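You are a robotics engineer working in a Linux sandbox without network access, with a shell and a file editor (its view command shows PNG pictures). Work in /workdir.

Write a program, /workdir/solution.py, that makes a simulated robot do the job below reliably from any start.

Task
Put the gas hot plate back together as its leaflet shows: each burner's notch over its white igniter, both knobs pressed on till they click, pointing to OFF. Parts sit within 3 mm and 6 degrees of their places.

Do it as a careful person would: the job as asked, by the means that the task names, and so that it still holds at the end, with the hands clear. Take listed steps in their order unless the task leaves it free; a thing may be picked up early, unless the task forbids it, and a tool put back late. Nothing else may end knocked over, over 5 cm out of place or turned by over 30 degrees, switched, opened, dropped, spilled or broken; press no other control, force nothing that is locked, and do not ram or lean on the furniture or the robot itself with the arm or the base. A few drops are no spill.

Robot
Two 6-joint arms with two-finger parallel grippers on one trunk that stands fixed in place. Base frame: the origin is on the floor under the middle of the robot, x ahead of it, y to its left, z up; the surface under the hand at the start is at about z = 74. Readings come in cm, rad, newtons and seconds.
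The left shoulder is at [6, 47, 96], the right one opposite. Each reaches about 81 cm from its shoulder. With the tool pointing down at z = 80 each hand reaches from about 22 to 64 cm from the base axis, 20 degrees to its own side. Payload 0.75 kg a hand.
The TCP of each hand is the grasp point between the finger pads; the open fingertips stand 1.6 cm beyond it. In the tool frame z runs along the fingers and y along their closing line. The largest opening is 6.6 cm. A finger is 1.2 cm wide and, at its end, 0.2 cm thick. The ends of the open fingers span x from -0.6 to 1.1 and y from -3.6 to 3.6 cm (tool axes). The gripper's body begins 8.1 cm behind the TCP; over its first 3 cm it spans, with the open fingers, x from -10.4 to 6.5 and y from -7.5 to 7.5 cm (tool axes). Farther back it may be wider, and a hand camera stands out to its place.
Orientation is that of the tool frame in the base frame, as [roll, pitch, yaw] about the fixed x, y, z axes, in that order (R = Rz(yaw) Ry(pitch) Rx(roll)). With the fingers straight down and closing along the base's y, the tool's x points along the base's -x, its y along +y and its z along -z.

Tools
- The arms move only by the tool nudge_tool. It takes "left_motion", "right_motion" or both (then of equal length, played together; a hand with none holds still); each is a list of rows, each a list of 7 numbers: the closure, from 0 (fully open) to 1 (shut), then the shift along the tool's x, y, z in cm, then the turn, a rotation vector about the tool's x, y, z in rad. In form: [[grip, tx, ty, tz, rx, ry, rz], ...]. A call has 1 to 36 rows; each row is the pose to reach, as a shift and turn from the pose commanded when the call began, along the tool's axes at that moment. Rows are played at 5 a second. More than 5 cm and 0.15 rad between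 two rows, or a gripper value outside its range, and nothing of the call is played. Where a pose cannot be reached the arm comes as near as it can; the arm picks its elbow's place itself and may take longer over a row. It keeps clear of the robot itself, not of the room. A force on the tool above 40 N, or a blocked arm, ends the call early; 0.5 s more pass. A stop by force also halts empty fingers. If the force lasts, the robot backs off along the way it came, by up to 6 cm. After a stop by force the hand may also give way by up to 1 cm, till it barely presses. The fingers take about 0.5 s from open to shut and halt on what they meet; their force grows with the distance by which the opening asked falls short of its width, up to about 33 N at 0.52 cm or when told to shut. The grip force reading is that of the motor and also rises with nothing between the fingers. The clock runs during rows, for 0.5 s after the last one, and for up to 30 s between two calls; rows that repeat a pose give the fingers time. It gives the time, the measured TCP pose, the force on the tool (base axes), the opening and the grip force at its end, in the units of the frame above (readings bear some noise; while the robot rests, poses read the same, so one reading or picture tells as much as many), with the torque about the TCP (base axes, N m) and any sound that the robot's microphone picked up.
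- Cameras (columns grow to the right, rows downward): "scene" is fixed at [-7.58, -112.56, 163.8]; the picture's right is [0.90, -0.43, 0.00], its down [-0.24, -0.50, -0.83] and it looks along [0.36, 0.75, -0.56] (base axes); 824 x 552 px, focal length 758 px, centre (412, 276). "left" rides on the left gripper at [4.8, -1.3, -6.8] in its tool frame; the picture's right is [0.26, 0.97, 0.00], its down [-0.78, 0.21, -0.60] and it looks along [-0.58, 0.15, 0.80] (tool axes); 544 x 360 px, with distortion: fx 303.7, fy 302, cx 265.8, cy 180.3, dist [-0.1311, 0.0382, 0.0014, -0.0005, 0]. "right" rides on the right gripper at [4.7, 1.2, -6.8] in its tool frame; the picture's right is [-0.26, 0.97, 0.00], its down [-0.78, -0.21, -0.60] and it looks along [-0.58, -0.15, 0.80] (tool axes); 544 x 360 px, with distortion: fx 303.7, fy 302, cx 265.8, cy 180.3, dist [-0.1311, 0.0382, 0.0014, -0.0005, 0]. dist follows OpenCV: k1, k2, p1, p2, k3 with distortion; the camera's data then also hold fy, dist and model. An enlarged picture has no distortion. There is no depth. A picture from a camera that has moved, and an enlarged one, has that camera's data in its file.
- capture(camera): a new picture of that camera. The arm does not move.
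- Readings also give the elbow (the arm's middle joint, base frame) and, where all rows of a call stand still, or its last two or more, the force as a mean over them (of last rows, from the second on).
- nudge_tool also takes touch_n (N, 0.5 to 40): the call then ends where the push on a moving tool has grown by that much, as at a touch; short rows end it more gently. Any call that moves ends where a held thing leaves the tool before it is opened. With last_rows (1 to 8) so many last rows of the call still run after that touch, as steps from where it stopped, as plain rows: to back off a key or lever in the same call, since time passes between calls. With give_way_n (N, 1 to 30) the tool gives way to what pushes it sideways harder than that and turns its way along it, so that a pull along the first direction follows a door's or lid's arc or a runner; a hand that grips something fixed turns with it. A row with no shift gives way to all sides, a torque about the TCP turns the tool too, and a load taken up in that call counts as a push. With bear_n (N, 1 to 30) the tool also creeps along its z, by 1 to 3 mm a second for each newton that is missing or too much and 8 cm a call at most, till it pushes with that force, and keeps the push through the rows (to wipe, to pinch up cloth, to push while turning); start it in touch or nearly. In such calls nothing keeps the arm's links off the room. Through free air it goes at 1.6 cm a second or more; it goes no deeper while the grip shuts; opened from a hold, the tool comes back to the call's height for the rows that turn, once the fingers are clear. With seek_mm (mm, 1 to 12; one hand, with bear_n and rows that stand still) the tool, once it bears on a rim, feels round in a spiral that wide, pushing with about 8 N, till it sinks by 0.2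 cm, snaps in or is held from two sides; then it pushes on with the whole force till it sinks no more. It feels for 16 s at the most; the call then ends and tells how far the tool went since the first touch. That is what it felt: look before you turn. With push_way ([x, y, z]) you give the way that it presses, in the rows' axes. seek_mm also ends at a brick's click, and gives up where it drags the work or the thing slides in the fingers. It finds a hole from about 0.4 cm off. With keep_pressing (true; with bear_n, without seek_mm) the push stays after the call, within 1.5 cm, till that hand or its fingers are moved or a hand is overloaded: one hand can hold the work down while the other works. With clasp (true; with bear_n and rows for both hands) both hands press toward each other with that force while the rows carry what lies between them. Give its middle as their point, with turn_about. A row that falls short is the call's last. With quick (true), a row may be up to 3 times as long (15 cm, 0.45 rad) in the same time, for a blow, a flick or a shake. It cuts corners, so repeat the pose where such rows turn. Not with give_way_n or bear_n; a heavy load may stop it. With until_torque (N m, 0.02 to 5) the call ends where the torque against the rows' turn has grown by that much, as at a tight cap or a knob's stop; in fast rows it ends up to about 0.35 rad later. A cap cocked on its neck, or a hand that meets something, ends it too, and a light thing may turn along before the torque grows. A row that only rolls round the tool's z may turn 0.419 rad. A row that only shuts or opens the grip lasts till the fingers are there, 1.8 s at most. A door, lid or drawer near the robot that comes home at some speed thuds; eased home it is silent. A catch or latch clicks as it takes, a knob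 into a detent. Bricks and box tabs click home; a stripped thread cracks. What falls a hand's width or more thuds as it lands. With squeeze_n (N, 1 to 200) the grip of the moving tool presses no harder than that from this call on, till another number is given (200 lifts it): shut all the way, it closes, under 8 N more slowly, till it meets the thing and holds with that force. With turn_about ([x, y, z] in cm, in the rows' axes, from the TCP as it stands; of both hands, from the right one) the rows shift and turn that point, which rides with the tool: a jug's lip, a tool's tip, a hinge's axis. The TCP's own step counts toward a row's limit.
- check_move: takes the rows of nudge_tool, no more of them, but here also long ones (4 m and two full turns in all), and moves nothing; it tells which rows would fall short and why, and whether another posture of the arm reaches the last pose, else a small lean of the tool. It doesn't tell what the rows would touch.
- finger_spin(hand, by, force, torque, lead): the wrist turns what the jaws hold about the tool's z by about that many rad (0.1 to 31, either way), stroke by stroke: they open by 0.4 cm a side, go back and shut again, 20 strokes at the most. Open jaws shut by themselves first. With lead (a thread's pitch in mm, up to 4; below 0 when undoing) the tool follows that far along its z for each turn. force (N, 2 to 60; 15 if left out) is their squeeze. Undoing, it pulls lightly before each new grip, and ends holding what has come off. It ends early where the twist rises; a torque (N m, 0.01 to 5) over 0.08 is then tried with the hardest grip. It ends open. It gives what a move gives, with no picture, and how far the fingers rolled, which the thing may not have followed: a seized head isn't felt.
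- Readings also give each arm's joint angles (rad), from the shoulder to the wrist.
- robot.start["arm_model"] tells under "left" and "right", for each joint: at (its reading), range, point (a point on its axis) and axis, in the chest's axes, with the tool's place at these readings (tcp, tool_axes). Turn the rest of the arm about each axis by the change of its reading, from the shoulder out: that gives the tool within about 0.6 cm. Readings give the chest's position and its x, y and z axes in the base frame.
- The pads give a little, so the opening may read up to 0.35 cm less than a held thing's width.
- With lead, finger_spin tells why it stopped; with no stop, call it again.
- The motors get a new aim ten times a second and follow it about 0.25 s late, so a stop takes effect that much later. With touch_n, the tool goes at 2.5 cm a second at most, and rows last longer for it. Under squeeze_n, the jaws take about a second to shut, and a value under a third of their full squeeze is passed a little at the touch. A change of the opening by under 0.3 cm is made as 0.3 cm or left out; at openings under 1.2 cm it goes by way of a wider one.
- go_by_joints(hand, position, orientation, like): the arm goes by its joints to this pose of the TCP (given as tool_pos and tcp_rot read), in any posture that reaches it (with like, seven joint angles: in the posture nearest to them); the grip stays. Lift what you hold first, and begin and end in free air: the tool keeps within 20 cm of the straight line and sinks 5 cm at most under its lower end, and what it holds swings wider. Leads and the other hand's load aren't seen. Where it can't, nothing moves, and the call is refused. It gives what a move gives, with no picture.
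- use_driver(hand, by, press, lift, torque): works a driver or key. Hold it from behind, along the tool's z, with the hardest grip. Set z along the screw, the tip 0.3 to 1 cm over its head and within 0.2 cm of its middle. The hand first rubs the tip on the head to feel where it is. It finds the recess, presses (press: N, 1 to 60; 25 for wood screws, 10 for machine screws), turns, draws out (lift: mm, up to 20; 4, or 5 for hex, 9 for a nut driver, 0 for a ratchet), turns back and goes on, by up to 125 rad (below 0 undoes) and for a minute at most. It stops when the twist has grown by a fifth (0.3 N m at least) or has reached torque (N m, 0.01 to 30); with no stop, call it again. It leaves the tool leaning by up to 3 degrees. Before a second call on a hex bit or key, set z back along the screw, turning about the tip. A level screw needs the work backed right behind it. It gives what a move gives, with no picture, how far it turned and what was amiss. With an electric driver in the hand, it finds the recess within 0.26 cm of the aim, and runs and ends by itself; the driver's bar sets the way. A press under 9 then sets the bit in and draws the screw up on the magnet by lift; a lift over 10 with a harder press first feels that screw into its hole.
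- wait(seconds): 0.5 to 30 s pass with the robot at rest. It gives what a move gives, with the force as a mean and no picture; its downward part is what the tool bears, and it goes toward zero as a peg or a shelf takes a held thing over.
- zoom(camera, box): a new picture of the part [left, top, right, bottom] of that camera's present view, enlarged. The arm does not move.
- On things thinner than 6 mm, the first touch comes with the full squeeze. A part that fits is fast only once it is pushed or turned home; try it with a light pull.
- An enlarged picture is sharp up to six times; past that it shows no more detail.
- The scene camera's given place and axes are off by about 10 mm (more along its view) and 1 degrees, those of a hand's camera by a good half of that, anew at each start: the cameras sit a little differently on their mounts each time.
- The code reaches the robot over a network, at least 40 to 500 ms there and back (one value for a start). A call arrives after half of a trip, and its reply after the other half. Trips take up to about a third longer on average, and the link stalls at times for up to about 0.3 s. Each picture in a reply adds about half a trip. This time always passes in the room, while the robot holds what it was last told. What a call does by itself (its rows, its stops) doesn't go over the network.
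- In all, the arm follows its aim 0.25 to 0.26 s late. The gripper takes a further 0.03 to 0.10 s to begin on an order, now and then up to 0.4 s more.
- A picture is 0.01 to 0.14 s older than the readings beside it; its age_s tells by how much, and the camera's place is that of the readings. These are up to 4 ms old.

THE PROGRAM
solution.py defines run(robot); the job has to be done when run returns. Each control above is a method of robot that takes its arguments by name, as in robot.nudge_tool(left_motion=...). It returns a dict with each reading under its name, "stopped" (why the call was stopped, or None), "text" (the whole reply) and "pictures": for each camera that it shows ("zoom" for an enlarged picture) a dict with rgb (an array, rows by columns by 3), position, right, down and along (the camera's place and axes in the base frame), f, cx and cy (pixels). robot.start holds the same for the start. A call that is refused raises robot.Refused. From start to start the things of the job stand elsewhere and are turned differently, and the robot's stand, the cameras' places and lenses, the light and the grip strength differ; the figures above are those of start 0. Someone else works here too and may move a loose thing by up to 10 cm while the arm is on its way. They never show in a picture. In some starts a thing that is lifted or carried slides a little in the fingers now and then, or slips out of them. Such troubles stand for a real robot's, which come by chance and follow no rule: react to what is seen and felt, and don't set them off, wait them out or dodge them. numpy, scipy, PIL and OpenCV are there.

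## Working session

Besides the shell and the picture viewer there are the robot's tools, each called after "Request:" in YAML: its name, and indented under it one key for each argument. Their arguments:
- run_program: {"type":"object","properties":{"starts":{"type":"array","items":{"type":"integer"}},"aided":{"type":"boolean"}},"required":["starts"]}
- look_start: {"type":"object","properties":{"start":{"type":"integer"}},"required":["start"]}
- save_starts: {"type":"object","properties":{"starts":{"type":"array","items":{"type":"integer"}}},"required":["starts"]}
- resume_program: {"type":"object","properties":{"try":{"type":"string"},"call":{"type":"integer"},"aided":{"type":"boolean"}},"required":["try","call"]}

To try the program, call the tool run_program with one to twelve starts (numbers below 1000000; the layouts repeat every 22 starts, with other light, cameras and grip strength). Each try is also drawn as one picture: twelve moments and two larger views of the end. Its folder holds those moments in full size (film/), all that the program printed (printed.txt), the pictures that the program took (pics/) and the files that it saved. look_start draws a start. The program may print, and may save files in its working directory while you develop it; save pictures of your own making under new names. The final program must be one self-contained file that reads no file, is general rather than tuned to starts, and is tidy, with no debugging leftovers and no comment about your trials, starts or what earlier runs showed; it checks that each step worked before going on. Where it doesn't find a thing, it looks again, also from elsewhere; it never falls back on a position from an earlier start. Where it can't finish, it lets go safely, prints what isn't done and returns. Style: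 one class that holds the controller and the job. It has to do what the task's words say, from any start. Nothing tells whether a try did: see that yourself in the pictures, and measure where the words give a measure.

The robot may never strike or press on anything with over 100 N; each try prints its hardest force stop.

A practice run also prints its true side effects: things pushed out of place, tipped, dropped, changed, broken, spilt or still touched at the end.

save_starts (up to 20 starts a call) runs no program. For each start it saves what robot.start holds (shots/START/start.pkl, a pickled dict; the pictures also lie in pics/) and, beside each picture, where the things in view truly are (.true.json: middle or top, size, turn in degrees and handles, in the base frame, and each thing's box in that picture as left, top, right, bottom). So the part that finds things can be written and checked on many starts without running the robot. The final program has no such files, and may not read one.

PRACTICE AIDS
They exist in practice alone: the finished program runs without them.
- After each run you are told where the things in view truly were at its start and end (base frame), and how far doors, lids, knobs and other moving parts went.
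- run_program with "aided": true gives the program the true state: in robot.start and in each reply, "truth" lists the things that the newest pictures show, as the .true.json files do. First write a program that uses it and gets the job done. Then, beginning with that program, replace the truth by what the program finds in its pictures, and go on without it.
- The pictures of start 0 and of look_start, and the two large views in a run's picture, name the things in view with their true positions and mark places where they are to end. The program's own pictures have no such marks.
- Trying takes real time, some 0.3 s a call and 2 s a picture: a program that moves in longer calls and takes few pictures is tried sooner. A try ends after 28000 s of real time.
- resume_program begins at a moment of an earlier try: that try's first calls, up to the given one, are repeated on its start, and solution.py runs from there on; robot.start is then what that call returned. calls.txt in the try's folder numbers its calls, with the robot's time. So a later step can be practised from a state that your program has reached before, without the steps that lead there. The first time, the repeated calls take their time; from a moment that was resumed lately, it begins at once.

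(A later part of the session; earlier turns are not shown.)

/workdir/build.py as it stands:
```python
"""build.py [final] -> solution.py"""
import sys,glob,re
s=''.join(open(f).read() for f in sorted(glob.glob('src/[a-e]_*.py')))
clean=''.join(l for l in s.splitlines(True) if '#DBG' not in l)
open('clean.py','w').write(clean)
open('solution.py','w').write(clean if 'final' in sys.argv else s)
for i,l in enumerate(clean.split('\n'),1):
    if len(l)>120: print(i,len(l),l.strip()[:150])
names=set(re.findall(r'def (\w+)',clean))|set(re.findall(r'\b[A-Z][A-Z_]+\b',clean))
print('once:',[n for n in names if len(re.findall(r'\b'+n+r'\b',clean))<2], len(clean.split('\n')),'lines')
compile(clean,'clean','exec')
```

```bash
cd /workdir && cat src/a_geometry.py src/b_shapes.py
```

```text
"""Puts the gas hot plate together: knobs, drip pans, burners, caps and grates.

Lengths are in cm and angles in rad; poses are 4 x 4 matrices. Things are measured by fitting
the outlines of simple solid models to the pictures of the hand cameras.
"""
import pickle, sys #DBG
import re
from contextlib import suppress
from itertools import cycle, islice, product
from types import SimpleNamespace as Record

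import cv2
import numpy as np
from numpy.linalg import inv, norm
from scipy.ndimage import gaussian_filter1d, maximum_filter1d
from scipy.optimize import least_squares
from scipy.spatial.transform import Rotation

X, Y, Z = range(3)
DEG = np.pi / 180
UP = np.array([0.0, 0.0, 1.0])


# ---------------------------------------------------------------- poses

def turn(axis, angle):
    """Rotation(s) about a coordinate axis."""
    angle = np.asarray(angle, float)
    i, j = (axis + 1) % 3, (axis + 2) % 3
    pose = np.zeros(angle.shape + (4, 4))
    pose[..., axis, axis] = pose[..., 3, 3] = 1
    pose[..., i, i] = pose[..., j, j] = np.cos(angle)
    pose[..., j, i], pose[..., i, j] = np.sin(angle), -np.sin(angle)
    return pose


def shift(x, y, z):
    """Translation(s)."""
    offset = np.stack(np.broadcast_arrays(x, y, z), -1)
    pose = np.tile(np.eye(4), offset.shape[:-1] + (1, 1))
    pose[..., :3, 3] = offset
    return pose


def from_vector(vector):
    """Pose from a translation followed by a rotation vector."""
    pose = shift(*vector[:3])
    pose[:3, :3] = Rotation.from_rotvec(vector[3:]).as_matrix()
    return pose


def to_vector(pose):
    return np.concatenate([pose[..., :3, 3], Rotation.from_matrix(pose[..., :3, :3]).as_rotvec()], -1)


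def apply(pose, points):
    return points @ np.swapaxes(pose[..., :3, :3], -1, -2) + pose[..., None, :3, 3]


def unit(vectors):
    return vectors / (norm(vectors, axis=-1, keepdims=True) + 1e-12)


def tilt_of(pose):
    return np.arccos(np.clip(pose[2, 2], -1, 1))


def yaw_of(pose):
    return np.arctan2(pose[1, 0] - pose[0, 1], pose[0, 0] + pose[1, 1])


def laid_level(pose):
    """A nearly level pose made quite level, whichever way up it is."""
    level = from_vector([0, 0, 0, *np.cross(pose[:3, Z], UP * np.sign(pose[Z, Z]))]) @ pose
    level[:3, 3] = pose[:3, 3]
    return level


def grid(*axes):
    """All combinations of the given values, as one flat array for each axis."""
    return [a.ravel() for a in np.meshgrid(*axes, indexing="ij")]


def ring(radius, z, count):
    angle = (np.arange(count) + 0.5) * 2 * np.pi / count
    return np.c_[radius * np.cos(angle), radius * np.sin(angle), np.full(count, z)]


# ---------------------------------------------------------------- the robot's build

LEFT, RIGHT = -1, 1
UPPER_ARM, ELBOW_SET, FOREARM, HAND = np.hypot(30, 6), np.arctan2(6, 30), 30.0, 20.0
JOINT_LOW = np.array([-3.054, -1.815, ELBOW_SET, -3.054, 0.0, -3.054])
JOINT_HIGH = np.array([3.054, 1.221, 2.6, 3.054, 2.199, 3.054])
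FULL_OPENING = 6.59
PAD_X, TIP_Z = 0.4, 1.6
SAG, FRICTION = DEG * np.array([[0, 1.6, 0.7, 0, -0.3, 0], [0.15, 1.2, 0.35, 0.2, 0.1, 0.2]])
HEAVY_SAG = DEG * np.array([0, 0.9, 0.2, 0, 0, 0])
LIFTING_LEVER = 45.6
PLATFORM_X, PLATFORM_Z = 19.0, 85.5
MOUNT = {LEFT: from_vector([4.77, -1.27, -6.83, -0.544, -0.419, 1.265]),
         RIGHT: from_vector([4.77, 1.27, -6.83, -0.449, -0.582, 1.760])}


def shoulder(side):
    return np.array([6.0, -47.0 * side, 96.0])


def forward(side, joints):
    """Tool pose(s) for the six joint angles."""
    waist, lift, elbow, roll, pitch, spin = np.moveaxis(joints, -1, 0)
    return (shift(*shoulder(side)) @ turn(Z, side * waist) @ turn(Y, lift) @ shift(6, 0, 30)
            @ turn(Y, elbow) @ shift(0, 0, FOREARM)
            @ turn(Z, side * roll) @ turn(Y, pitch) @ turn(Z, side * spin) @ shift(0, 0, HAND))


def inverse(side, pose):
    """Joint angles for tool pose(s); out of reach, the elbow comes out straight."""
    wrist = pose[..., :3, 3] - HAND * pose[..., :3, 2] - shoulder(side)
    span = np.clip(norm(wrist, axis=-1), 5, UPPER_ARM + FOREARM - 1e-9)
    bend = np.pi - np.arccos((UPPER_ARM ** 2 + FOREARM ** 2 - span ** 2) / (2 * UPPER_ARM * FOREARM))
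    waist = np.arctan2(wrist[..., 1], wrist[..., 0])
    lift = (np.arctan2(norm(wrist[..., :2], axis=-1), wrist[..., 2]) - ELBOW_SET
            - np.arctan2(FOREARM * np.sin(bend), UPPER_ARM + FOREARM * np.cos(bend)))
    rest = turn(Y, -(lift + bend + ELBOW_SET)) @ turn(Z, -waist) @ pose
    return np.stack([side * waist, lift, bend + ELBOW_SET,
                     side * np.arctan2(rest[..., 1, 2], rest[..., 0, 2]),
                     np.arccos(np.clip(rest[..., 2, 2], -1, 1)),
                     side * np.arctan2(rest[..., 2, 1], -rest[..., 2, 0])], -1)


def strain(joints):
    """Cost of a posture: it grows near the joints' limits and is infinite too close to them."""
    room = np.minimum(joints - JOINT_LOW, JOINT_HIGH - joints) - [0.1, 0.06, 0.35, 0.1, 0.25, 0.07]
    cost = (np.exp(-np.abs(room) / [0.1, 0.1, 0.22, 0.1, 0.15, 0.06]) * [1, 2, 5, 1, 2, 1]).sum(-1)
    return np.where((room > 0).all(-1), cost, np.inf)


def too_far_to_lift(joints):
    """Whether the arm's weight lies so far out that the shoulder can hold a heavy part but not raise it."""
    _, lift, elbow, roll, pitch, _ = np.moveaxis(joints, -1, 0)
    upper_arm, forearm = np.sin(lift + ELBOW_SET), np.sin(lift + elbow)
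    hand = forearm * np.cos(pitch) + np.cos(lift + elbow) * np.cos(roll) * np.sin(pitch)
    return UPPER_ARM * upper_arm + 0.62 * FOREARM * forearm + 0.29 * HAND * hand > LIFTING_LEVER


def hand_pose(heading, lean):
    """Fingers down and leaning toward the heading, which is also the camera's side."""
    return turn(Z, heading) @ turn(Y, -np.asarray(lean)) @ turn(X, np.pi)


def finger_points(opening, sign, lengths):
    """Points on the four long edges of a finger, at these lengths behind its tip."""
    return np.array([[x + widening * back, sign * (opening / 2 + y + slope * back), 1.44 - back]
                     for back in lengths
                     for x, widening in ((0.913, 0.198), (-0.084, -0.353))
                     for y, slope in ((0.0, 0.096), (0.163, 0.442))])


def hand_hull(side, opening):
    """Points on the hand (tool frame) and the room to keep under each."""
    tips = [finger_points(opening, sign, [1.44 - TIP_Z, 0.7]) for sign in (1, -1)]
    body = [finger_points(opening, sign, [1.6, 2.6, 3.6, 4.6]) for sign in (1, -1)]
    body += [np.c_[tuple(grid(*block))] for block in (
        ([-2.5, 0, 2.6], np.outer([1, -1], opening / 2 + np.array([1, 2.5, 4])), [-3.5, -6]),
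        ([-2.5, 2.5], np.linspace(-7.5, 7.5, 7), [-8.1, -11]),
        ([-3, 3], [-3, 3], [-15, -20]),
        ([3.5, 6.5], 1.3 * side + np.array([-2, 0, 2]), [-5.8, -9]),
        ([-5, -7.5], [-2.3, 0, 2.3], [-8.1]),
        ([-10.4], [-2.3, 0, 2.3], [-9.4]),
        ([-11.2], [-2.3, 0, 2.3], [-11.7]))]
    tips, body = np.vstack(tips), np.vstack(body)
    return np.vstack([tips, body]), np.r_[np.full(len(tips), 0.05), np.full(len(body), 0.6)]


# ---------------------------------------------------------------- solid models

GROUND, RED, BLACK, STEEL, BRASS, WHITE, MIRROR, HOLE, WOOD = range(9)


def contrast_table():
    """For two materials, the mix of red, green and blue in which the first is the brighter."""
    table = np.zeros((9, 9, 3))
    for first, second, mix in (
            (RED, GROUND, (0.8, -1.3, 0)), (RED, BLACK, (1, -0.4, 0)), (RED, STEEL, (0.6, -0.7, -0.5)),
            (RED, WHITE, (0, -0.5, -0.5)), (RED, BRASS, (0.5, -1.5, 1)),
            (BLACK, GROUND, (-0.4, -0.4, -0.2)), (BLACK, STEEL, (-0.4, -0.4, -0.2)),
            (BLACK, BRASS, (-0.8, -0.4, 0)), (BLACK, WHITE, (-0.3, -0.3, -0.3)),
            (BRASS, GROUND, (0.3, 0.3, -1.3)), (BRASS, HOLE, (0.5, 0.3, -1.3)), (BRASS, STEEL, (0.5, 0.2, -1)),
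            (STEEL, GROUND, (-1, 0, 1.4)), (STEEL, MIRROR, (-1, 0, 1.4))):
        table[first, second], table[second, first] = mix, np.negative(mix)
    return table


CONTRAST = contrast_table()


def tube(inner, outer, low, high, material, at=(0, 0), wall=None, rounding=0.0):
    return (*at, inner, outer - rounding, low + rounding, high - rounding,
            material, material if wall is None else wall, rounding)


def block(xs, ys, zs, material, rounding=0.0):
    limits = np.sort([xs, ys, zs]) + [rounding, -rounding]
    return (*limits.ravel(), material, rounding)


def solid(tubes=(), blocks=(), step=0.2, roughness=0.0, most_in_ring=110):
    """A model of upright tubes and blocks, with points along its edges.

    Rounded pieces are kept as their sharp cores; the hull has them at full size.
    """
    tubes, blocks = np.reshape(tubes, (-1, 9)), np.reshape(blocks, (-1, 8))
    edges = []
    for x, y, inner, outer, low, high, _, _, rounding in tubes:
        for radius, z in zip(*grid([r for r in (inner, outer) if r], [low, high] if high - low > 0.05 else [high])):
            points = ring(radius, z, int(np.clip(6.3 * radius / step, 12, most_in_ring)))
            edges.append(np.c_[points + [x, y, 0], unit(np.cross([0, 0, 1], points)), np.full(len(points), rounding)])
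    for *limits, _, rounding in blocks:
        limits = np.reshape(limits, (3, 2))
        flat = limits[Z, 1] - limits[Z, 0] < 0.05
        for axis in (X, Y) if flat else (X, Y, Z):
            values = [limits[X], limits[Y], limits[Z, 1:] if flat else limits[Z]]
            count = int(np.clip((limits[axis, 1] - limits[axis, 0]) / step, 1, 40))
            values[axis] = np.linspace(*limits[axis], 2 * count + 1)[1::2]
            points = np.c_[tuple(grid(*values))]
            edges.append(np.c_[points, np.tile([*np.eye(3)[axis], rounding], (len(points), 1))])
    hull = Record(tubes=tubes + tubes[:, -1:] * [0, 0, 0, 1, -1, 1, 0, 0, 0],
                  blocks=blocks + blocks[:, -1:] * [-1, 1, -1, 1, -1, 1, 0, 0])
    return Record(tubes=tubes, blocks=blocks, hull=hull, edges=np.vstack(edges), roughness=roughness)


def cast(shape, eye, rays):
    """How far along each ray from the eye the shape is met, and its material there."""
    rays = np.where(np.abs(rays) < 1e-9, 1e-9, rays)
    dx, dy, dz = rays.T[..., None]
    x, y, inner, outer, low, high, material, wall, _ = shape.tubes.T
    x, y, flat = x - eye[X], y - eye[Y], dx * dx + dy * dy
    middle, aside = (dx * x + dy * y) / flat, (dx * y - dy * x) ** 2 / flat
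    outside, bore = (np.sqrt(np.maximum(r * r - aside, 0) / flat) for r in (outer, inner))
    first, last = np.sort([(low - eye[Z]) / dz, (high - eye[Z]) / dz], axis=0)
    near = np.maximum(first, middle - outside)
    materials = np.where(near > first, wall, material)
    in_bore = np.abs(near - middle) < bore
    near, materials = np.where(in_bore, middle + bore, near), np.where(in_bore, material, materials)
    depths = np.where((near < np.minimum(last, middle + outside)) & (near > 0), near, np.inf)

    near, far = 0, np.inf
    for axis in (X, Y, Z):
        a, b = (shape.blocks[:, 2 * axis + k] - eye[axis] for k in (0, 1))
        a, b = a / rays[:, axis, None], b / rays[:, axis, None]
        near, far = np.maximum(near, np.minimum(a, b)), np.minimum(far, np.maximum(a, b))
    depths = np.hstack([depths, np.where(near < far, near, np.inf)])
    materials = np.hstack([materials, np.broadcast_to(shape.blocks[:, 6], near.shape)])
    nearest = np.arange(len(rays)), depths.argmin(1)
    return depths[nearest], np.where(np.isfinite(depths[nearest]), materials[nearest], GROUND).astype(int)


# The plate's frame lies in the middle of its top, x from the knobs toward the burners.
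PLATE_HEIGHT = 5.6
BURNER_X, KNOB_X, SEAT_Y, FOOT = 2.8, -8.3, 9.5, 6.6
LETTER_STROKES = (
    (-0.50, 0.60, 3.57, 3.85), (-0.50, 0.60, 2.88, 3.16), (-0.06, 0.19, 2.98, 3.72), (-0.50, 0.60, 2.45, 2.73),
    (-0.38, 0.48, -2.57, -2.33), (-0.38, -0.17, -2.99, -2.38),
    (2.56, 3.48, 0.01, 0.25), (3.28, 3.48, -0.46, 0.12), (2.88, 3.09, -0.44, 0.12),
    (2.56, 3.48, -0.78, -0.54), (3.28, 3.48, -1.25, -0.68), (2.88, 3.09, -1.23, -0.68))


def plate_shape():
    tubes, blocks = [], [block((-10.97, 10.97), (-18.97, 18.97), (-4.5, 0), RED, 0.91)]
    for y, peg, igniter in ((SEAT_Y, 1.0, 2.35), (-SEAT_Y, 0.71, 1.75)):
        tubes += [tube(0, 0.79, 0, 0.445, BLACK, (BURNER_X + i, y + j))
                  for i in (FOOT, -FOOT) for j in (FOOT, -FOOT)]
        tubes += [tube(0, 2.865, 0.29, 0.59, STEEL, (BURNER_X, y)),
                  tube(0, 2.95, 0, 0.25, STEEL, (BURNER_X, y)),
                  tube(0, peg, 0.3, 1.55, BRASS, (BURNER_X, y), rounding=0.2),
                  tube(0, 0.2, 0.4, 2.1, WHITE, (BURNER_X - igniter, y), rounding=0.08),
                  tube(0, 0.7, 0.03, 0.05, STEEL, (KNOB_X, y)),
                  tube(0, 0.28, 0, 1.2, BRASS, (KNOB_X, y), rounding=0.08),
                  tube(0.25, 0.485, 0, 0.02, WHITE, (KNOB_X + 3.02, y + 0.815)),
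                  tube(0.23, 0.455, 0, 0.02, WHITE, (KNOB_X + 0.05, y - 3.465))]
        blocks += [block((KNOB_X + x0, KNOB_X + x1), (y + y0, y + y1), (0, 0.02), WHITE)
                   for x0, x1, y0, y1 in LETTER_STROKES]
    return solid(tubes, blocks, 0.25)


PLATE = plate_shape()
PLATE_BODY = solid(blocks=[block((-11, 11), (-19, 19), (-4.5, 0), RED)], step=10)

TABLE_Z, BOARD_THICKNESS, TABLE_BEFORE_BOARD = 74.0, 1.2, 2.5
BOARD_HALF = np.array([17.5, 44.0])
BOARD = solid(blocks=[block(*np.outer(BOARD_HALF, [-1, 1]), (-BOARD_THICKNESS, 0), WOOD)], step=10)


# A part's frame lies in the middle of its underside, x toward a knob's mark or a burner's notch.
def grip(holds, depth, width, opening, cost=0.0, most_lean=46, seats=True, flat=False):
    """Tool poses at every lean for holds whose y is the closing line; the fingertips go so deep below them.

    Its play is how far the part may lie off the planned pose; flat faces can only turn about the closing line.
    """
    index, lean = grid(np.arange(len(holds)), DEG * np.arange(-20, most_lean + 1, 3))
    beyond = (depth - 0.55 * np.abs(np.sin(lean))) / np.cos(lean)
    hands = holds[index] @ hand_pose(0, lean) @ shift(-PAD_X, 0, beyond - TIP_Z)
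    costs = np.broadcast_to(cost, len(holds))[index] + ((lean - 10 * DEG) / (28 * DEG)) ** 2
    return Record(hands=hands, costs=costs, width=width, opening=min(opening, FULL_OPENING),
                  low=holds[0, Z, 3] - depth, seats=seats,
                  play=np.array([0.2, 0.04, 0.2, 0.005 if flat else 0.02, 0.025, 0.005 if flat else 0.06]))


def part_kind(name, shape, radius, height, turns, material, seat, entry, grips, tips=(0,), waist=None, step=None):
    """A kind of part.

    turns is its symmetry, entry the depth of its seat and tips how far it may go in tipped. A small
    round part has a waist, the height of its widest belt, and may have a step that rings one of its faces.
    """
    return Record(**locals())


AROUND = DEG * np.arange(0, 360, 5)
FALLEN = 50 * DEG


def grip_across(kind, pose):
    """The grip on the waist of a part that has fallen over; the farther upright it can turn it, the cheaper."""
    holds = shift(0, 0, kind.waist) @ turn(Z, AROUND)
    ups = (pose @ holds)[:, Z, :3]
    holds = (holds @ turn(Y, np.arctan2(ups[:, X], ups[:, Z])))[np.abs(ups[:, Y]) < 0.06]
    across = grip(holds, min(kind.height - kind.waist - 0.08, 0.8), 2 * kind.radius, 2 * kind.radius + 1.6, seats=False)
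    lean_when_upright = np.arctan2(across.hands[:, Z, X], -across.hands[:, Z, Z])
    across.costs += 15 * np.maximum(np.abs(lean_when_upright + 16 * DEG) - 59 * DEG, 0)
    across.low = -kind.radius * np.sin(tilt_of(pose))
    return across


def knob_kind():
    shape = solid([tube(0, 1.7, 0, 1.2, BLACK)],
                  [block((-1.65, 1.65), (-0.6, 0.6), (1.2, 2.7), BLACK, 0.3),
                   block((0.29, 1.47), (-0.14, 0.14), (2.69, 2.71), WHITE)], 0.12)
    by_ridge = grip(shift(0, 0, 2.1) @ turn(Z, [0, np.pi]), 0.7, 1.2, 3.0, most_lean=49, flat=True)
    by_skirt = grip(shift(0, 0, 0.9) @ turn(Z, AROUND[::2]), 0.7, 3.4, 5.0, 2.0, seats=False)
    return part_kind("knob", shape, radius=1.7, height=2.7, turns=1, material=BLACK,
                     seat=shift(KNOB_X, 0, 0.15), entry=1.1, grips=[by_ridge, by_skirt], waist=0.6)


def pan_kind():
    shape = solid([tube(5.85, 6.03, 0.2, 1.43, STEEL, wall=MIRROR), tube(3.12, 5.9, 0.1, 0.2, STEEL, wall=MIRROR)],
                  step=0.14, roughness=0.03, most_in_ring=240)
    around, sign = grid(AROUND[::2], [1, -1])
    wall = turn(Z, around) @ shift(5.76, 0, 1.0) @ turn(Y, 14 * DEG) @ turn(Z, sign * np.pi / 2)
    return part_kind("drip pan", shape, radius=6.0, height=1.5, turns=36, material=STEEL,
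                     seat=shift(BURNER_X, 0, 0), entry=2.1, grips=[grip(wall, 0.6, 0.2, 1.6)])


def burner_kind(name, radius, bore):
    shape = solid([tube(0, radius, 0.06, 1.25, BRASS), tube(0, bore, 1.25, 1.26, HOLE),
                   tube(radius - 0.95, radius - 0.07, 1.25, 1.98, BRASS)],
                  [block((radius - 0.79, radius + 0.1), (-0.37, 0.37), (1.98, 1.99), HOLE)], 0.1, 0.05)
    beside_notch = shift(0, 0, 1.3) @ turn(Z, AROUND[np.abs(np.cos(AROUND)) > np.sin(1.15 / radius)])
    return part_kind(name, shape, radius, height=2.0, turns=1, material=BRASS,
                     seat=shift(BURNER_X, 0, 0.6) @ turn(Z, np.pi), entry=1.5, tips=[0, 3 * DEG, 6 * DEG],
                     grips=[grip(beside_notch, 0.8, 2 * radius, 2 * radius + 1.6)],
                     waist=1.0, step=Record(radius=radius - 0.95, z=1.98, on_top=True))


def cap_kind(name, radius):
    shape = solid([tube(0, radius, 0.5, 1.02, BLACK, rounding=0.08), tube(0, radius - 1.2, 0, 0.5, BLACK)], step=0.15)
    return part_kind(name, shape, radius, height=1.2, turns=24, material=BLACK,
                     seat=shift(BURNER_X, 0, 2.0), entry=0.5, tips=[0, 3 * DEG, 6 * DEG],
                     grips=[grip(shift(0, 0, 0.8) @ turn(Z, AROUND[::2]), 0.6, 2 * radius, 2 * radius + 1.6)],
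                     waist=0.76, step=Record(radius=radius - 1.2, z=1.4, on_top=False))


def grate_kind():
    tubes = [tube(0, 0.35, 0, 2.1, BLACK, (i, j), rounding=0.15) for i in (FOOT, -FOOT) for j in (FOOT, -FOOT)]
    blocks = []
    for sign in (1, -1):
        for across, along, zs in (((6.2, 7), (-7, 7), (1.97, 2.97)), ((3.4, 7), (-0.35, 0.35), (2.97, 4.17))):
            across = sign * np.array(across)
            blocks += [block(across, along, zs, BLACK, 0.15), block(along, across, zs, BLACK, 0.15)]
    quarter, back = grid(np.arange(4) * np.pi / 2, [0, np.pi])
    by_spoke = grip(turn(Z, quarter) @ shift(0, 5.2, 4.1) @ turn(Z, back), 0.85, 3.6, 5.2, most_lean=55)
    quarter, along, back = grid(np.arange(4) * np.pi / 2, [-3.8, 3.8], [0, np.pi])
    by_frame = grip(turn(Z, quarter) @ shift(along, FOOT, 2.6) @ turn(Z, back), 0.95, 0.8, 2.4, 25.0)
    return part_kind("grate", solid(tubes, blocks, 0.35), radius=9.9, height=4.2, turns=4, material=BLACK,
                     seat=shift(BURNER_X, 0, 0), entry=0.8, grips=[by_spoke, by_frame])


KNOB, PAN, GRATE = knob_kind(), pan_kind(), grate_kind()
LARGE_BURNER, SMALL_BURNER = burner_kind("large burner", 2.8, 1.125), burner_kind("small burner", 2.2, 0.83)
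LARGE_CAP, SMALL_CAP = cap_kind("large cap", 2.9), cap_kind("small cap", 2.3)

KINDS = (GRATE, PAN, LARGE_BURNER, SMALL_BURNER, LARGE_CAP, SMALL_CAP, KNOB)

# The leaflet's steps in their order, each with the y of its seat on the plate.
STEPS = ((KNOB, SEAT_Y), (KNOB, -SEAT_Y), (PAN, SEAT_Y), (PAN, -SEAT_Y),
         (LARGE_BURNER, SEAT_Y), (SMALL_BURNER, -SEAT_Y), (LARGE_CAP, SEAT_Y), (SMALL_CAP, -SEAT_Y),
         (GRATE, SEAT_Y), (GRATE, -SEAT_Y))
```

```bash
cd /workdir && cat src/c_vision.py
```

```text
# ---------------------------------------------------------------- pictures

def project(lens, points):
    """Pixels of points given in the camera's frame."""
    x, y = np.moveaxis(points[..., :2] / np.maximum(points[..., 2:], 0.1), -1, 0)
    k1, k2, p1, p2, _ = lens.distortion
    r2 = np.minimum(x * x + y * y, 3)
    radial = 1 + k1 * r2 + k2 * r2 * r2
    return np.stack([x * radial + 2 * p1 * x * y + p2 * (r2 + 2 * x * x),
                     y * radial + p1 * (r2 + 2 * y * y) + 2 * p2 * x * y], -1) * lens.focal + lens.centre


def rays_through(lens, pixels):
    """Directions of pixels, in the camera's frame."""
    flat = ((pixels - lens.centre) / lens.focal).reshape(-1, 1, 2)
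    flat = cv2.undistortPoints(flat, np.eye(3), lens.distortion)[:, 0]
    return np.c_[flat, np.ones(len(flat))]


def sample(image, pixels):
    pixels = pixels.astype(np.float32)
    return cv2.remap(image, pixels[..., 0], pixels[..., 1], cv2.INTER_LINEAR, borderMode=cv2.BORDER_REPLICATE)


def pixels_of(view, points):
    return project(view.lens, apply(inv(view.pose), points))


def in_sight(view, points):
    """Whether points fall into the picture and not onto the robot's own fingers."""
    local = apply(inv(view.pose), points)
    column, row = np.moveaxis(np.round(project(view.lens, local)).astype(int), -1, 0)
    rows, columns = view.free.shape
    return view.free[np.clip(row, 0, rows - 1), np.clip(column, 0, columns - 1)] & (local[..., Z] > 2)


def free_of_fingers(size, lens, mount, opening):
    """Mask of the pixels that the fingers leave free, without the picture's border."""
    mask = np.pad(np.zeros((size[0] - 2, size[1] - 2), np.uint8), 1, constant_values=1)
    window = np.float32([[-1.2, -0.8], [1.2, -0.8], [1.2, 0.8], [-1.2, 0.8]])
    for sign in (1, -1):
        root = np.c_[tuple(grid([-2, 2.3], sign * (opening / 2 + np.array([1.1, 8])), [-3.4, -5.5]))]
        for points in (finger_points(opening, sign, [0, 7]), root):
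            points = apply(inv(mount), points)
            hull = cv2.convexHull(np.float32(points[:, :2] / np.maximum(points[:, 2:], 0.2)))
            area, corners = cv2.intersectConvexConvex(hull, window)
            if area > 0:
                border = np.linspace(corners[:, 0], np.roll(corners[:, 0], -1, 0), 12, axis=1).reshape(-1, 2)
                cv2.fillPoly(mask, [np.int32(np.round(project(lens, np.c_[border, np.ones(len(border))])))], 1)
    return cv2.dilate(mask, np.ones((9, 9), np.uint8)) == 0


def outline(shape, pose, view, others):
    """The shape's edge points that show in the view, with their normals and colour contrasts."""
    eye = (inv(pose) @ view.pose)[:3, 3]
    x, y, _, radius, low, high, _, _, rounding = shape.tubes[shape.tubes[:, 5] - shape.tubes[:, 4] > 0.3].T
    bearing = np.arctan2(eye[Y] - y, eye[X] - x)
    spread = np.arccos(np.minimum(radius / np.hypot(eye[X] - x, eye[Y] - y), 1))
    flanks = [np.c_[x + radius * np.cos(angle), y + radius * np.sin(angle), low + (high - low) * share,
                    np.tile([0, 0, 1], (len(x), 1)), rounding]
              for angle in (bearing + spread, bearing - spread) for share in (0.2, 0.4, 0.6, 0.8)]
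    edges = np.vstack([shape.edges, *flanks])
    edges = edges[in_sight(view, apply(pose, edges[:, :3]))]
    points, normals = edges[:, :3], unit(np.cross(edges[:, 3:6], edges[:, :3] - eye))
    rays = np.vstack([points + 0.02 * normals, points - 0.02 * normals]) - eye
    depth, material = cast(shape, eye, rays)
    for other, other_pose in others:
        other_depth, other_material = cast(other.hull, (inv(other_pose) @ view.pose)[:3, 3],
                                           rays @ (inv(other_pose) @ pose)[:3, :3].T)
        depth, material = np.minimum(depth, other_depth), np.where(other_depth < depth, other_material, material)
    depth, material = depth.reshape(2, -1), material.reshape(2, -1)
    mix = CONTRAST[material[0], material[1]]
    seen = mix.any(1) & (np.abs(depth.min(0) - 1) * norm(points - eye, axis=1) < 0.25)
    outward = normals * np.where(depth[0] > depth[1], 1, -1)[:, None]
    points = points + outward * edges[:, 6:]
    rays = (points + 0.02 * outward - eye)[seen]
    seen[seen] = (1 - cast(shape.hull, eye, rays)[0]) * norm(rays, axis=1) < 0.25 + 1.5 * edges[seen, 6]
    return Record(points=points[seen], normals=normals[seen], mix=mix[seen])


def edge_pixels(lens, pose, edges):
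    """For a pose in the camera's frame: the edges' pixels and normals, and their slopes by that pose."""
    points, normals = apply(pose, edges.points), edges.normals @ pose[:3, :3].T
    pixels = project(lens, points)
    across = unit(project(lens, points + 0.01 * np.cross(normals, unit(points))) - pixels)[:, ::-1] * [-1, 1]
    across *= np.sign(((project(lens, points + 0.01 * normals) - pixels) * across).sum(1))[:, None]
    slopes = np.stack([((project(lens, points + 1e-3 * pose[:3, axis]) - pixels) * across).sum(1) / 1e-3
                       for axis in (X, Y, Z)], 1)
    return pixels, across, np.c_[slopes, np.cross(edges.points, slopes)]


def find_edges(image, pixels, across, mix, reach):
    """Offset and strength of the likeliest edge across each pixel, within the reach."""
    steps = np.arange(-reach - 3, reach + 3.01, 0.5)
    lines = pixels[:, None] + steps[:, None] * across[:, None]
    colours = sum(sample(image, lines + k * across[:, None, ::-1] * [-1, 1]) for k in (-1, 0, 1)) / 3
    rise = 2 * gaussian_filter1d(np.einsum("nsc,nc->ns", colours, mix), 1.4, axis=1, order=1)
    before, here, after, steps = rise[:, 5:-7], rise[:, 6:-6], rise[:, 7:-5], steps[6:-6]
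    merit = np.where((here > before) & (here >= after) & (here > 2), np.minimum(here, 25 + 0.2 * here), 0)
    best = np.arange(len(pixels)), (merit * np.exp(-(steps / reach) ** 2)).argmax(1)
    fine = (before - after)[best] / np.minimum((before - 2 * here + after)[best], -1e-6)
    return steps[best[1]] + 0.25 * np.clip(fine, -1, 1), np.where(merit[best] > 0, here[best], 0)


def fit_edges(edges_in, pose, views, doubt, reaches, roughness=0.0):
    """Moves a pose until its edges lie on those in the views.

    doubt holds the standard deviations of the pose at the outset, reaches the search widths (cm)
    of the rounds. The result's score is the share of the edge points that were found.
    """
    prior, guess = np.diag(1 / np.square(doubt)), pose
    for number, reach in enumerate(reaches):
        if number % 2 == 0:
            outlines = [(view, edges_in(view, pose)) for view in views]
        rows = []
        for view, edges in outlines:
            if len(edges.points):
                local = inv(view.pose) @ pose
                scale = view.lens.focal[0] / np.median(apply(local, edges.points)[:, Z])
                width = np.clip((reach + roughness) * scale, 2, 40)
                pixels, across, slopes = edge_pixels(view.lens, local, edges)
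                offset, strength = find_edges(view.image, pixels, across, edges.mix, width)
                rows.append(np.c_[slopes, offset, strength, np.tile([width, scale], (len(offset), 1))])
        if sum(map(len, rows)) < 12:
            return Record(pose=guess, score=0.0, count=0, total=0, certainty=0 * prior)
        slopes, (offset, strength, width, scale) = np.vstack(rows)[:, :6], np.vstack(rows)[:, 6:].T
        step, home = np.zeros(6), to_vector(inv(pose) @ guess)
        for narrowing in 0.7 ** np.arange(6):
            spread = np.maximum(0.4 * width * narrowing, np.maximum(0.35, (0.015 + 1.5 * roughness) * scale))
            weight = 0.15 * np.minimum(strength / 15, 1) / (spread + (offset - slopes @ step) ** 2 / spread) ** 2
            certainty = (slopes.T * weight) @ slopes
            step = np.linalg.solve(certainty + prior, (slopes.T * weight) @ offset + prior @ home)
        pose = pose @ from_vector(step)
    found = (np.abs(offset - slopes @ step) < np.maximum(0.9, (0.045 + roughness) * scale)) & (strength > 3)
    return Record(pose=pose, score=found.mean(), count=found.sum(), total=len(found), certainty=certainty)


WIDE, NARROW = (0.8, 0.6, 0.4, 0.25, 0.15, 0.1, 0.08, 0.08), (0.3, 0.2, 0.12, 0.08, 0.08, 0.08)


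def fit(shape, pose, views, doubt, reaches=NARROW, others=(), pivot=np.eye(4)):
    """Fits a shape among others; the doubt holds at the pivot, a frame fixed to the shape."""
    def edges_in(view, at):
        edges = outline(shape, at @ inv(pivot), view, others)
        return Record(points=apply(inv(pivot), edges.points), normals=edges.normals @ pivot[:3, :3], mix=edges.mix)

    found = fit_edges(edges_in, pose @ pivot, views, doubt, reaches, shape.roughness)
    found.pose = found.pose @ inv(pivot)
    return found


def slide_onto_edges(shape, pose, view, reach):
    """The pose swung about the camera, by up to reach pixels, to where its outline matches best."""
    edges = outline(shape, pose, view, ())
    if len(edges.points) < 12:
        return pose
    pixels, across, _ = edge_pixels(view.lens, inv(view.pose) @ pose, edges)
    blurred = cv2.GaussianBlur(view.image, (0, 0), 2)
    slopes = np.dstack([cv2.Sobel(blurred, -1, 1, 0), cv2.Sobel(blurred, -1, 0, 1)]) / 8 * view.free[..., None]
    slopes = np.pad(slopes, ((reach + 40,) * 2, (reach + 40,) * 2, (0, 0)))
    some = slice(None, None, len(pixels) // 250 + 1)
    mixes = np.c_[edges.mix * across[:, :1], edges.mix * across[:, 1:]][some]
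    middle, span, tries = pixels.mean(0), 2 * reach + 1, []
    for angle in (0, -0.035, 0.035):
        corners = np.round((pixels[some] - middle) @ turn(Z, angle)[:2, :2].T + middle).astype(int) + 40
        match = sum(np.clip(slopes[y:y + span:2, x:x + span:2] @ mix, 0, 5) for (x, y), mix in zip(corners, mixes))
        row, column = np.unravel_index(match.argmax(), match.shape)
        tries.append((match.max(), angle, 2 * column - reach, 2 * row - reach))
    _, angle, *moved = max(tries)
    old, new = unit(rays_through(view.lens, np.array([middle, middle + moved])))
    swing = from_vector([0, 0, 0, *angle * new]) @ from_vector([0, 0, 0, *np.cross(old, new)])
    return view.pose @ swing @ inv(view.pose) @ pose


def fit_mount(side, lens, image):
    """The camera's pose on the hand, from a picture of its own wide open fingers."""
    mount, lines = MOUNT[side], []
    for sign in (1, -1):
        tip, back = finger_points(FULL_OPENING - 0.017, sign, [0, 1]).reshape(2, 4, 3)
        for start, run, count in ((tip[0], tip[2] - tip[0], 10), (tip[1], 2.6 * (back[1] - tip[1]), 16),
                                  (tip[2], 3.6 * (back[2] - tip[2]), 16), (tip[0], tip[1] - tip[0], 2)):
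            points = start + np.linspace(0, 1, count + 2)[1:-1, None] * run
            normals = unit(np.cross(run, points - mount[:3, 3]))
            outward = np.sign(((points - [0.2, sign * (FULL_OPENING / 2 + 0.3), 0]) * normals).sum(1))
            lines.append(np.c_[points, normals * outward[:, None]])
    lines = np.vstack(lines)
    edges = Record(points=lines[:, :3], normals=lines[:, 3:], mix=np.tile([0.45, 0.35, 0.2], (len(lines), 1)))
    _, across, _ = edge_pixels(lens, inv(mount), edges)
    light = cv2.GaussianBlur(np.log(image @ np.float32(edges.mix[0]) + 10), (0, 0), 2)
    slopes = np.dstack([cv2.Sobel(light, -1, 1, 0), cv2.Sobel(light, -1, 0, 1)]) / 8
    moves = np.c_[tuple(grid(np.linspace(-1.4, 1.4, 36), np.linspace(-1.4, 1.4, 36), np.linspace(-1.8, 1.8, 25)))]
    pixels = project(lens, apply(inv(mount), edges.points) - moves[:, None])
    match = np.clip((sample(slopes, pixels) * across).sum(-1), -0.02, 0.06).sum(1)
    view = Record(image=image, lens=lens, pose=mount @ shift(*moves[match.argmax()]))
    hand = fit_edges(lambda *_: edges, np.eye(4), [view], [0.4] * 3 + [0.007] * 3, (0.2, 0.15, 0.1, 0.06, 0.06))
    return inv(hand.pose) @ view.pose, hand.score


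def face_mark(kind, pose, views, span=np.pi):
    """A knob's or burner's pose, turned within the span so that x points at its mark or notch: its last block."""
    angles = np.arange(-span, span, DEG / 2)
    inner, outer, _, half, z = kind.shape.blocks[-1, :5]
    along, across = np.linspace(inner + 0.12, outer - 0.3, 6), np.linspace(-0.7, 0.7, 6) * half
    lines = [(np.c_[along, np.full(6, sign * half)], [0, sign * 0.06]) for sign in (1, -1)]
    lines.append((np.c_[np.full(6, inner), across], [-0.07, 0]))
    merit, lines_seen = 0, 0
    for line, step in lines:
        points = apply(pose @ turn(Z, angles), np.c_[np.vstack([line + step, line - step]), np.full(12, z)])
        total, seen = 0, 0
        for view in views:
            colours = np.log(sample(view.image, pixels_of(view, points)) + 20)
            visible = in_sight(view, points).reshape(-1, 2, 6, 1).all(1)
            change = (visible * (colours[:, :6] - colours[:, 6:])).sum(1) / np.maximum(visible.sum(1), 2)
            total, seen = total + np.sqrt(norm(change, axis=1)), seen + visible.any((1, 2))
        merit, lines_seen = merit + total / np.maximum(seen, 1), lines_seen + (seen > 0)
    merit = gaussian_filter1d(merit / np.maximum(lines_seen, 2), 2, mode="wrap")
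    return pose @ turn(Z, angles[merit.argmax()])


def face_up(kind, pose, views):
    """A cap's or burner's pose, turned over if need be: one of its faces has a step all round, the other is plain."""
    upright, overturned = sorted([pose, pose @ shift(0, 0, 2 * kind.waist) @ turn(X, np.pi)], key=tilt_of)
    view = max(views, key=lambda view: unit((inv(upright) @ view.pose)[:3, 3])[Z])
    radii = kind.step.radius + np.arange(-0.4, 0.4, 0.02)
    points = apply(upright, ring(1, 0, 48)[:, None] * radii[:, None] + kind.step.z * UP)
    points = points[in_sight(view, points).all(1)]
    if tilt_of(upright) > FALLEN or len(points) < 12:
        return pose
    light = np.log(sample(cv2.GaussianBlur(view.image.mean(2), (0, 0), 1), pixels_of(view, points)) + 15)
    steps = np.abs(gaussian_filter1d(light, 1.5) - gaussian_filter1d(light, 4.5))[:, 6:-6].max(1)
    log("      step", np.percentile(steps, 60).round(3)) #DBG
    return upright if (np.percentile(steps, 60) > 0.04) == kind.step.on_top else overturned
```

```bash
cd /workdir && python build.py final && grep -n -i "dbg\|pickle\|open(\|log(\|truth\|sys\." solution.py | grep -v "np.log" ; python -m pyflakes solution.py 2>&1 | head; wc -l solution.py; rm -rf src_059; cp -r src src_059; cp solution.py final_059.py
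```

```text
once: ['INTER_LINEAR', '__init__', 'BORDER_REPLICATE', 'MORPH_ELLIPSE', 'OFF'] 1799 lines
python3.13: No module named pyflakes
1798 solution.py
```

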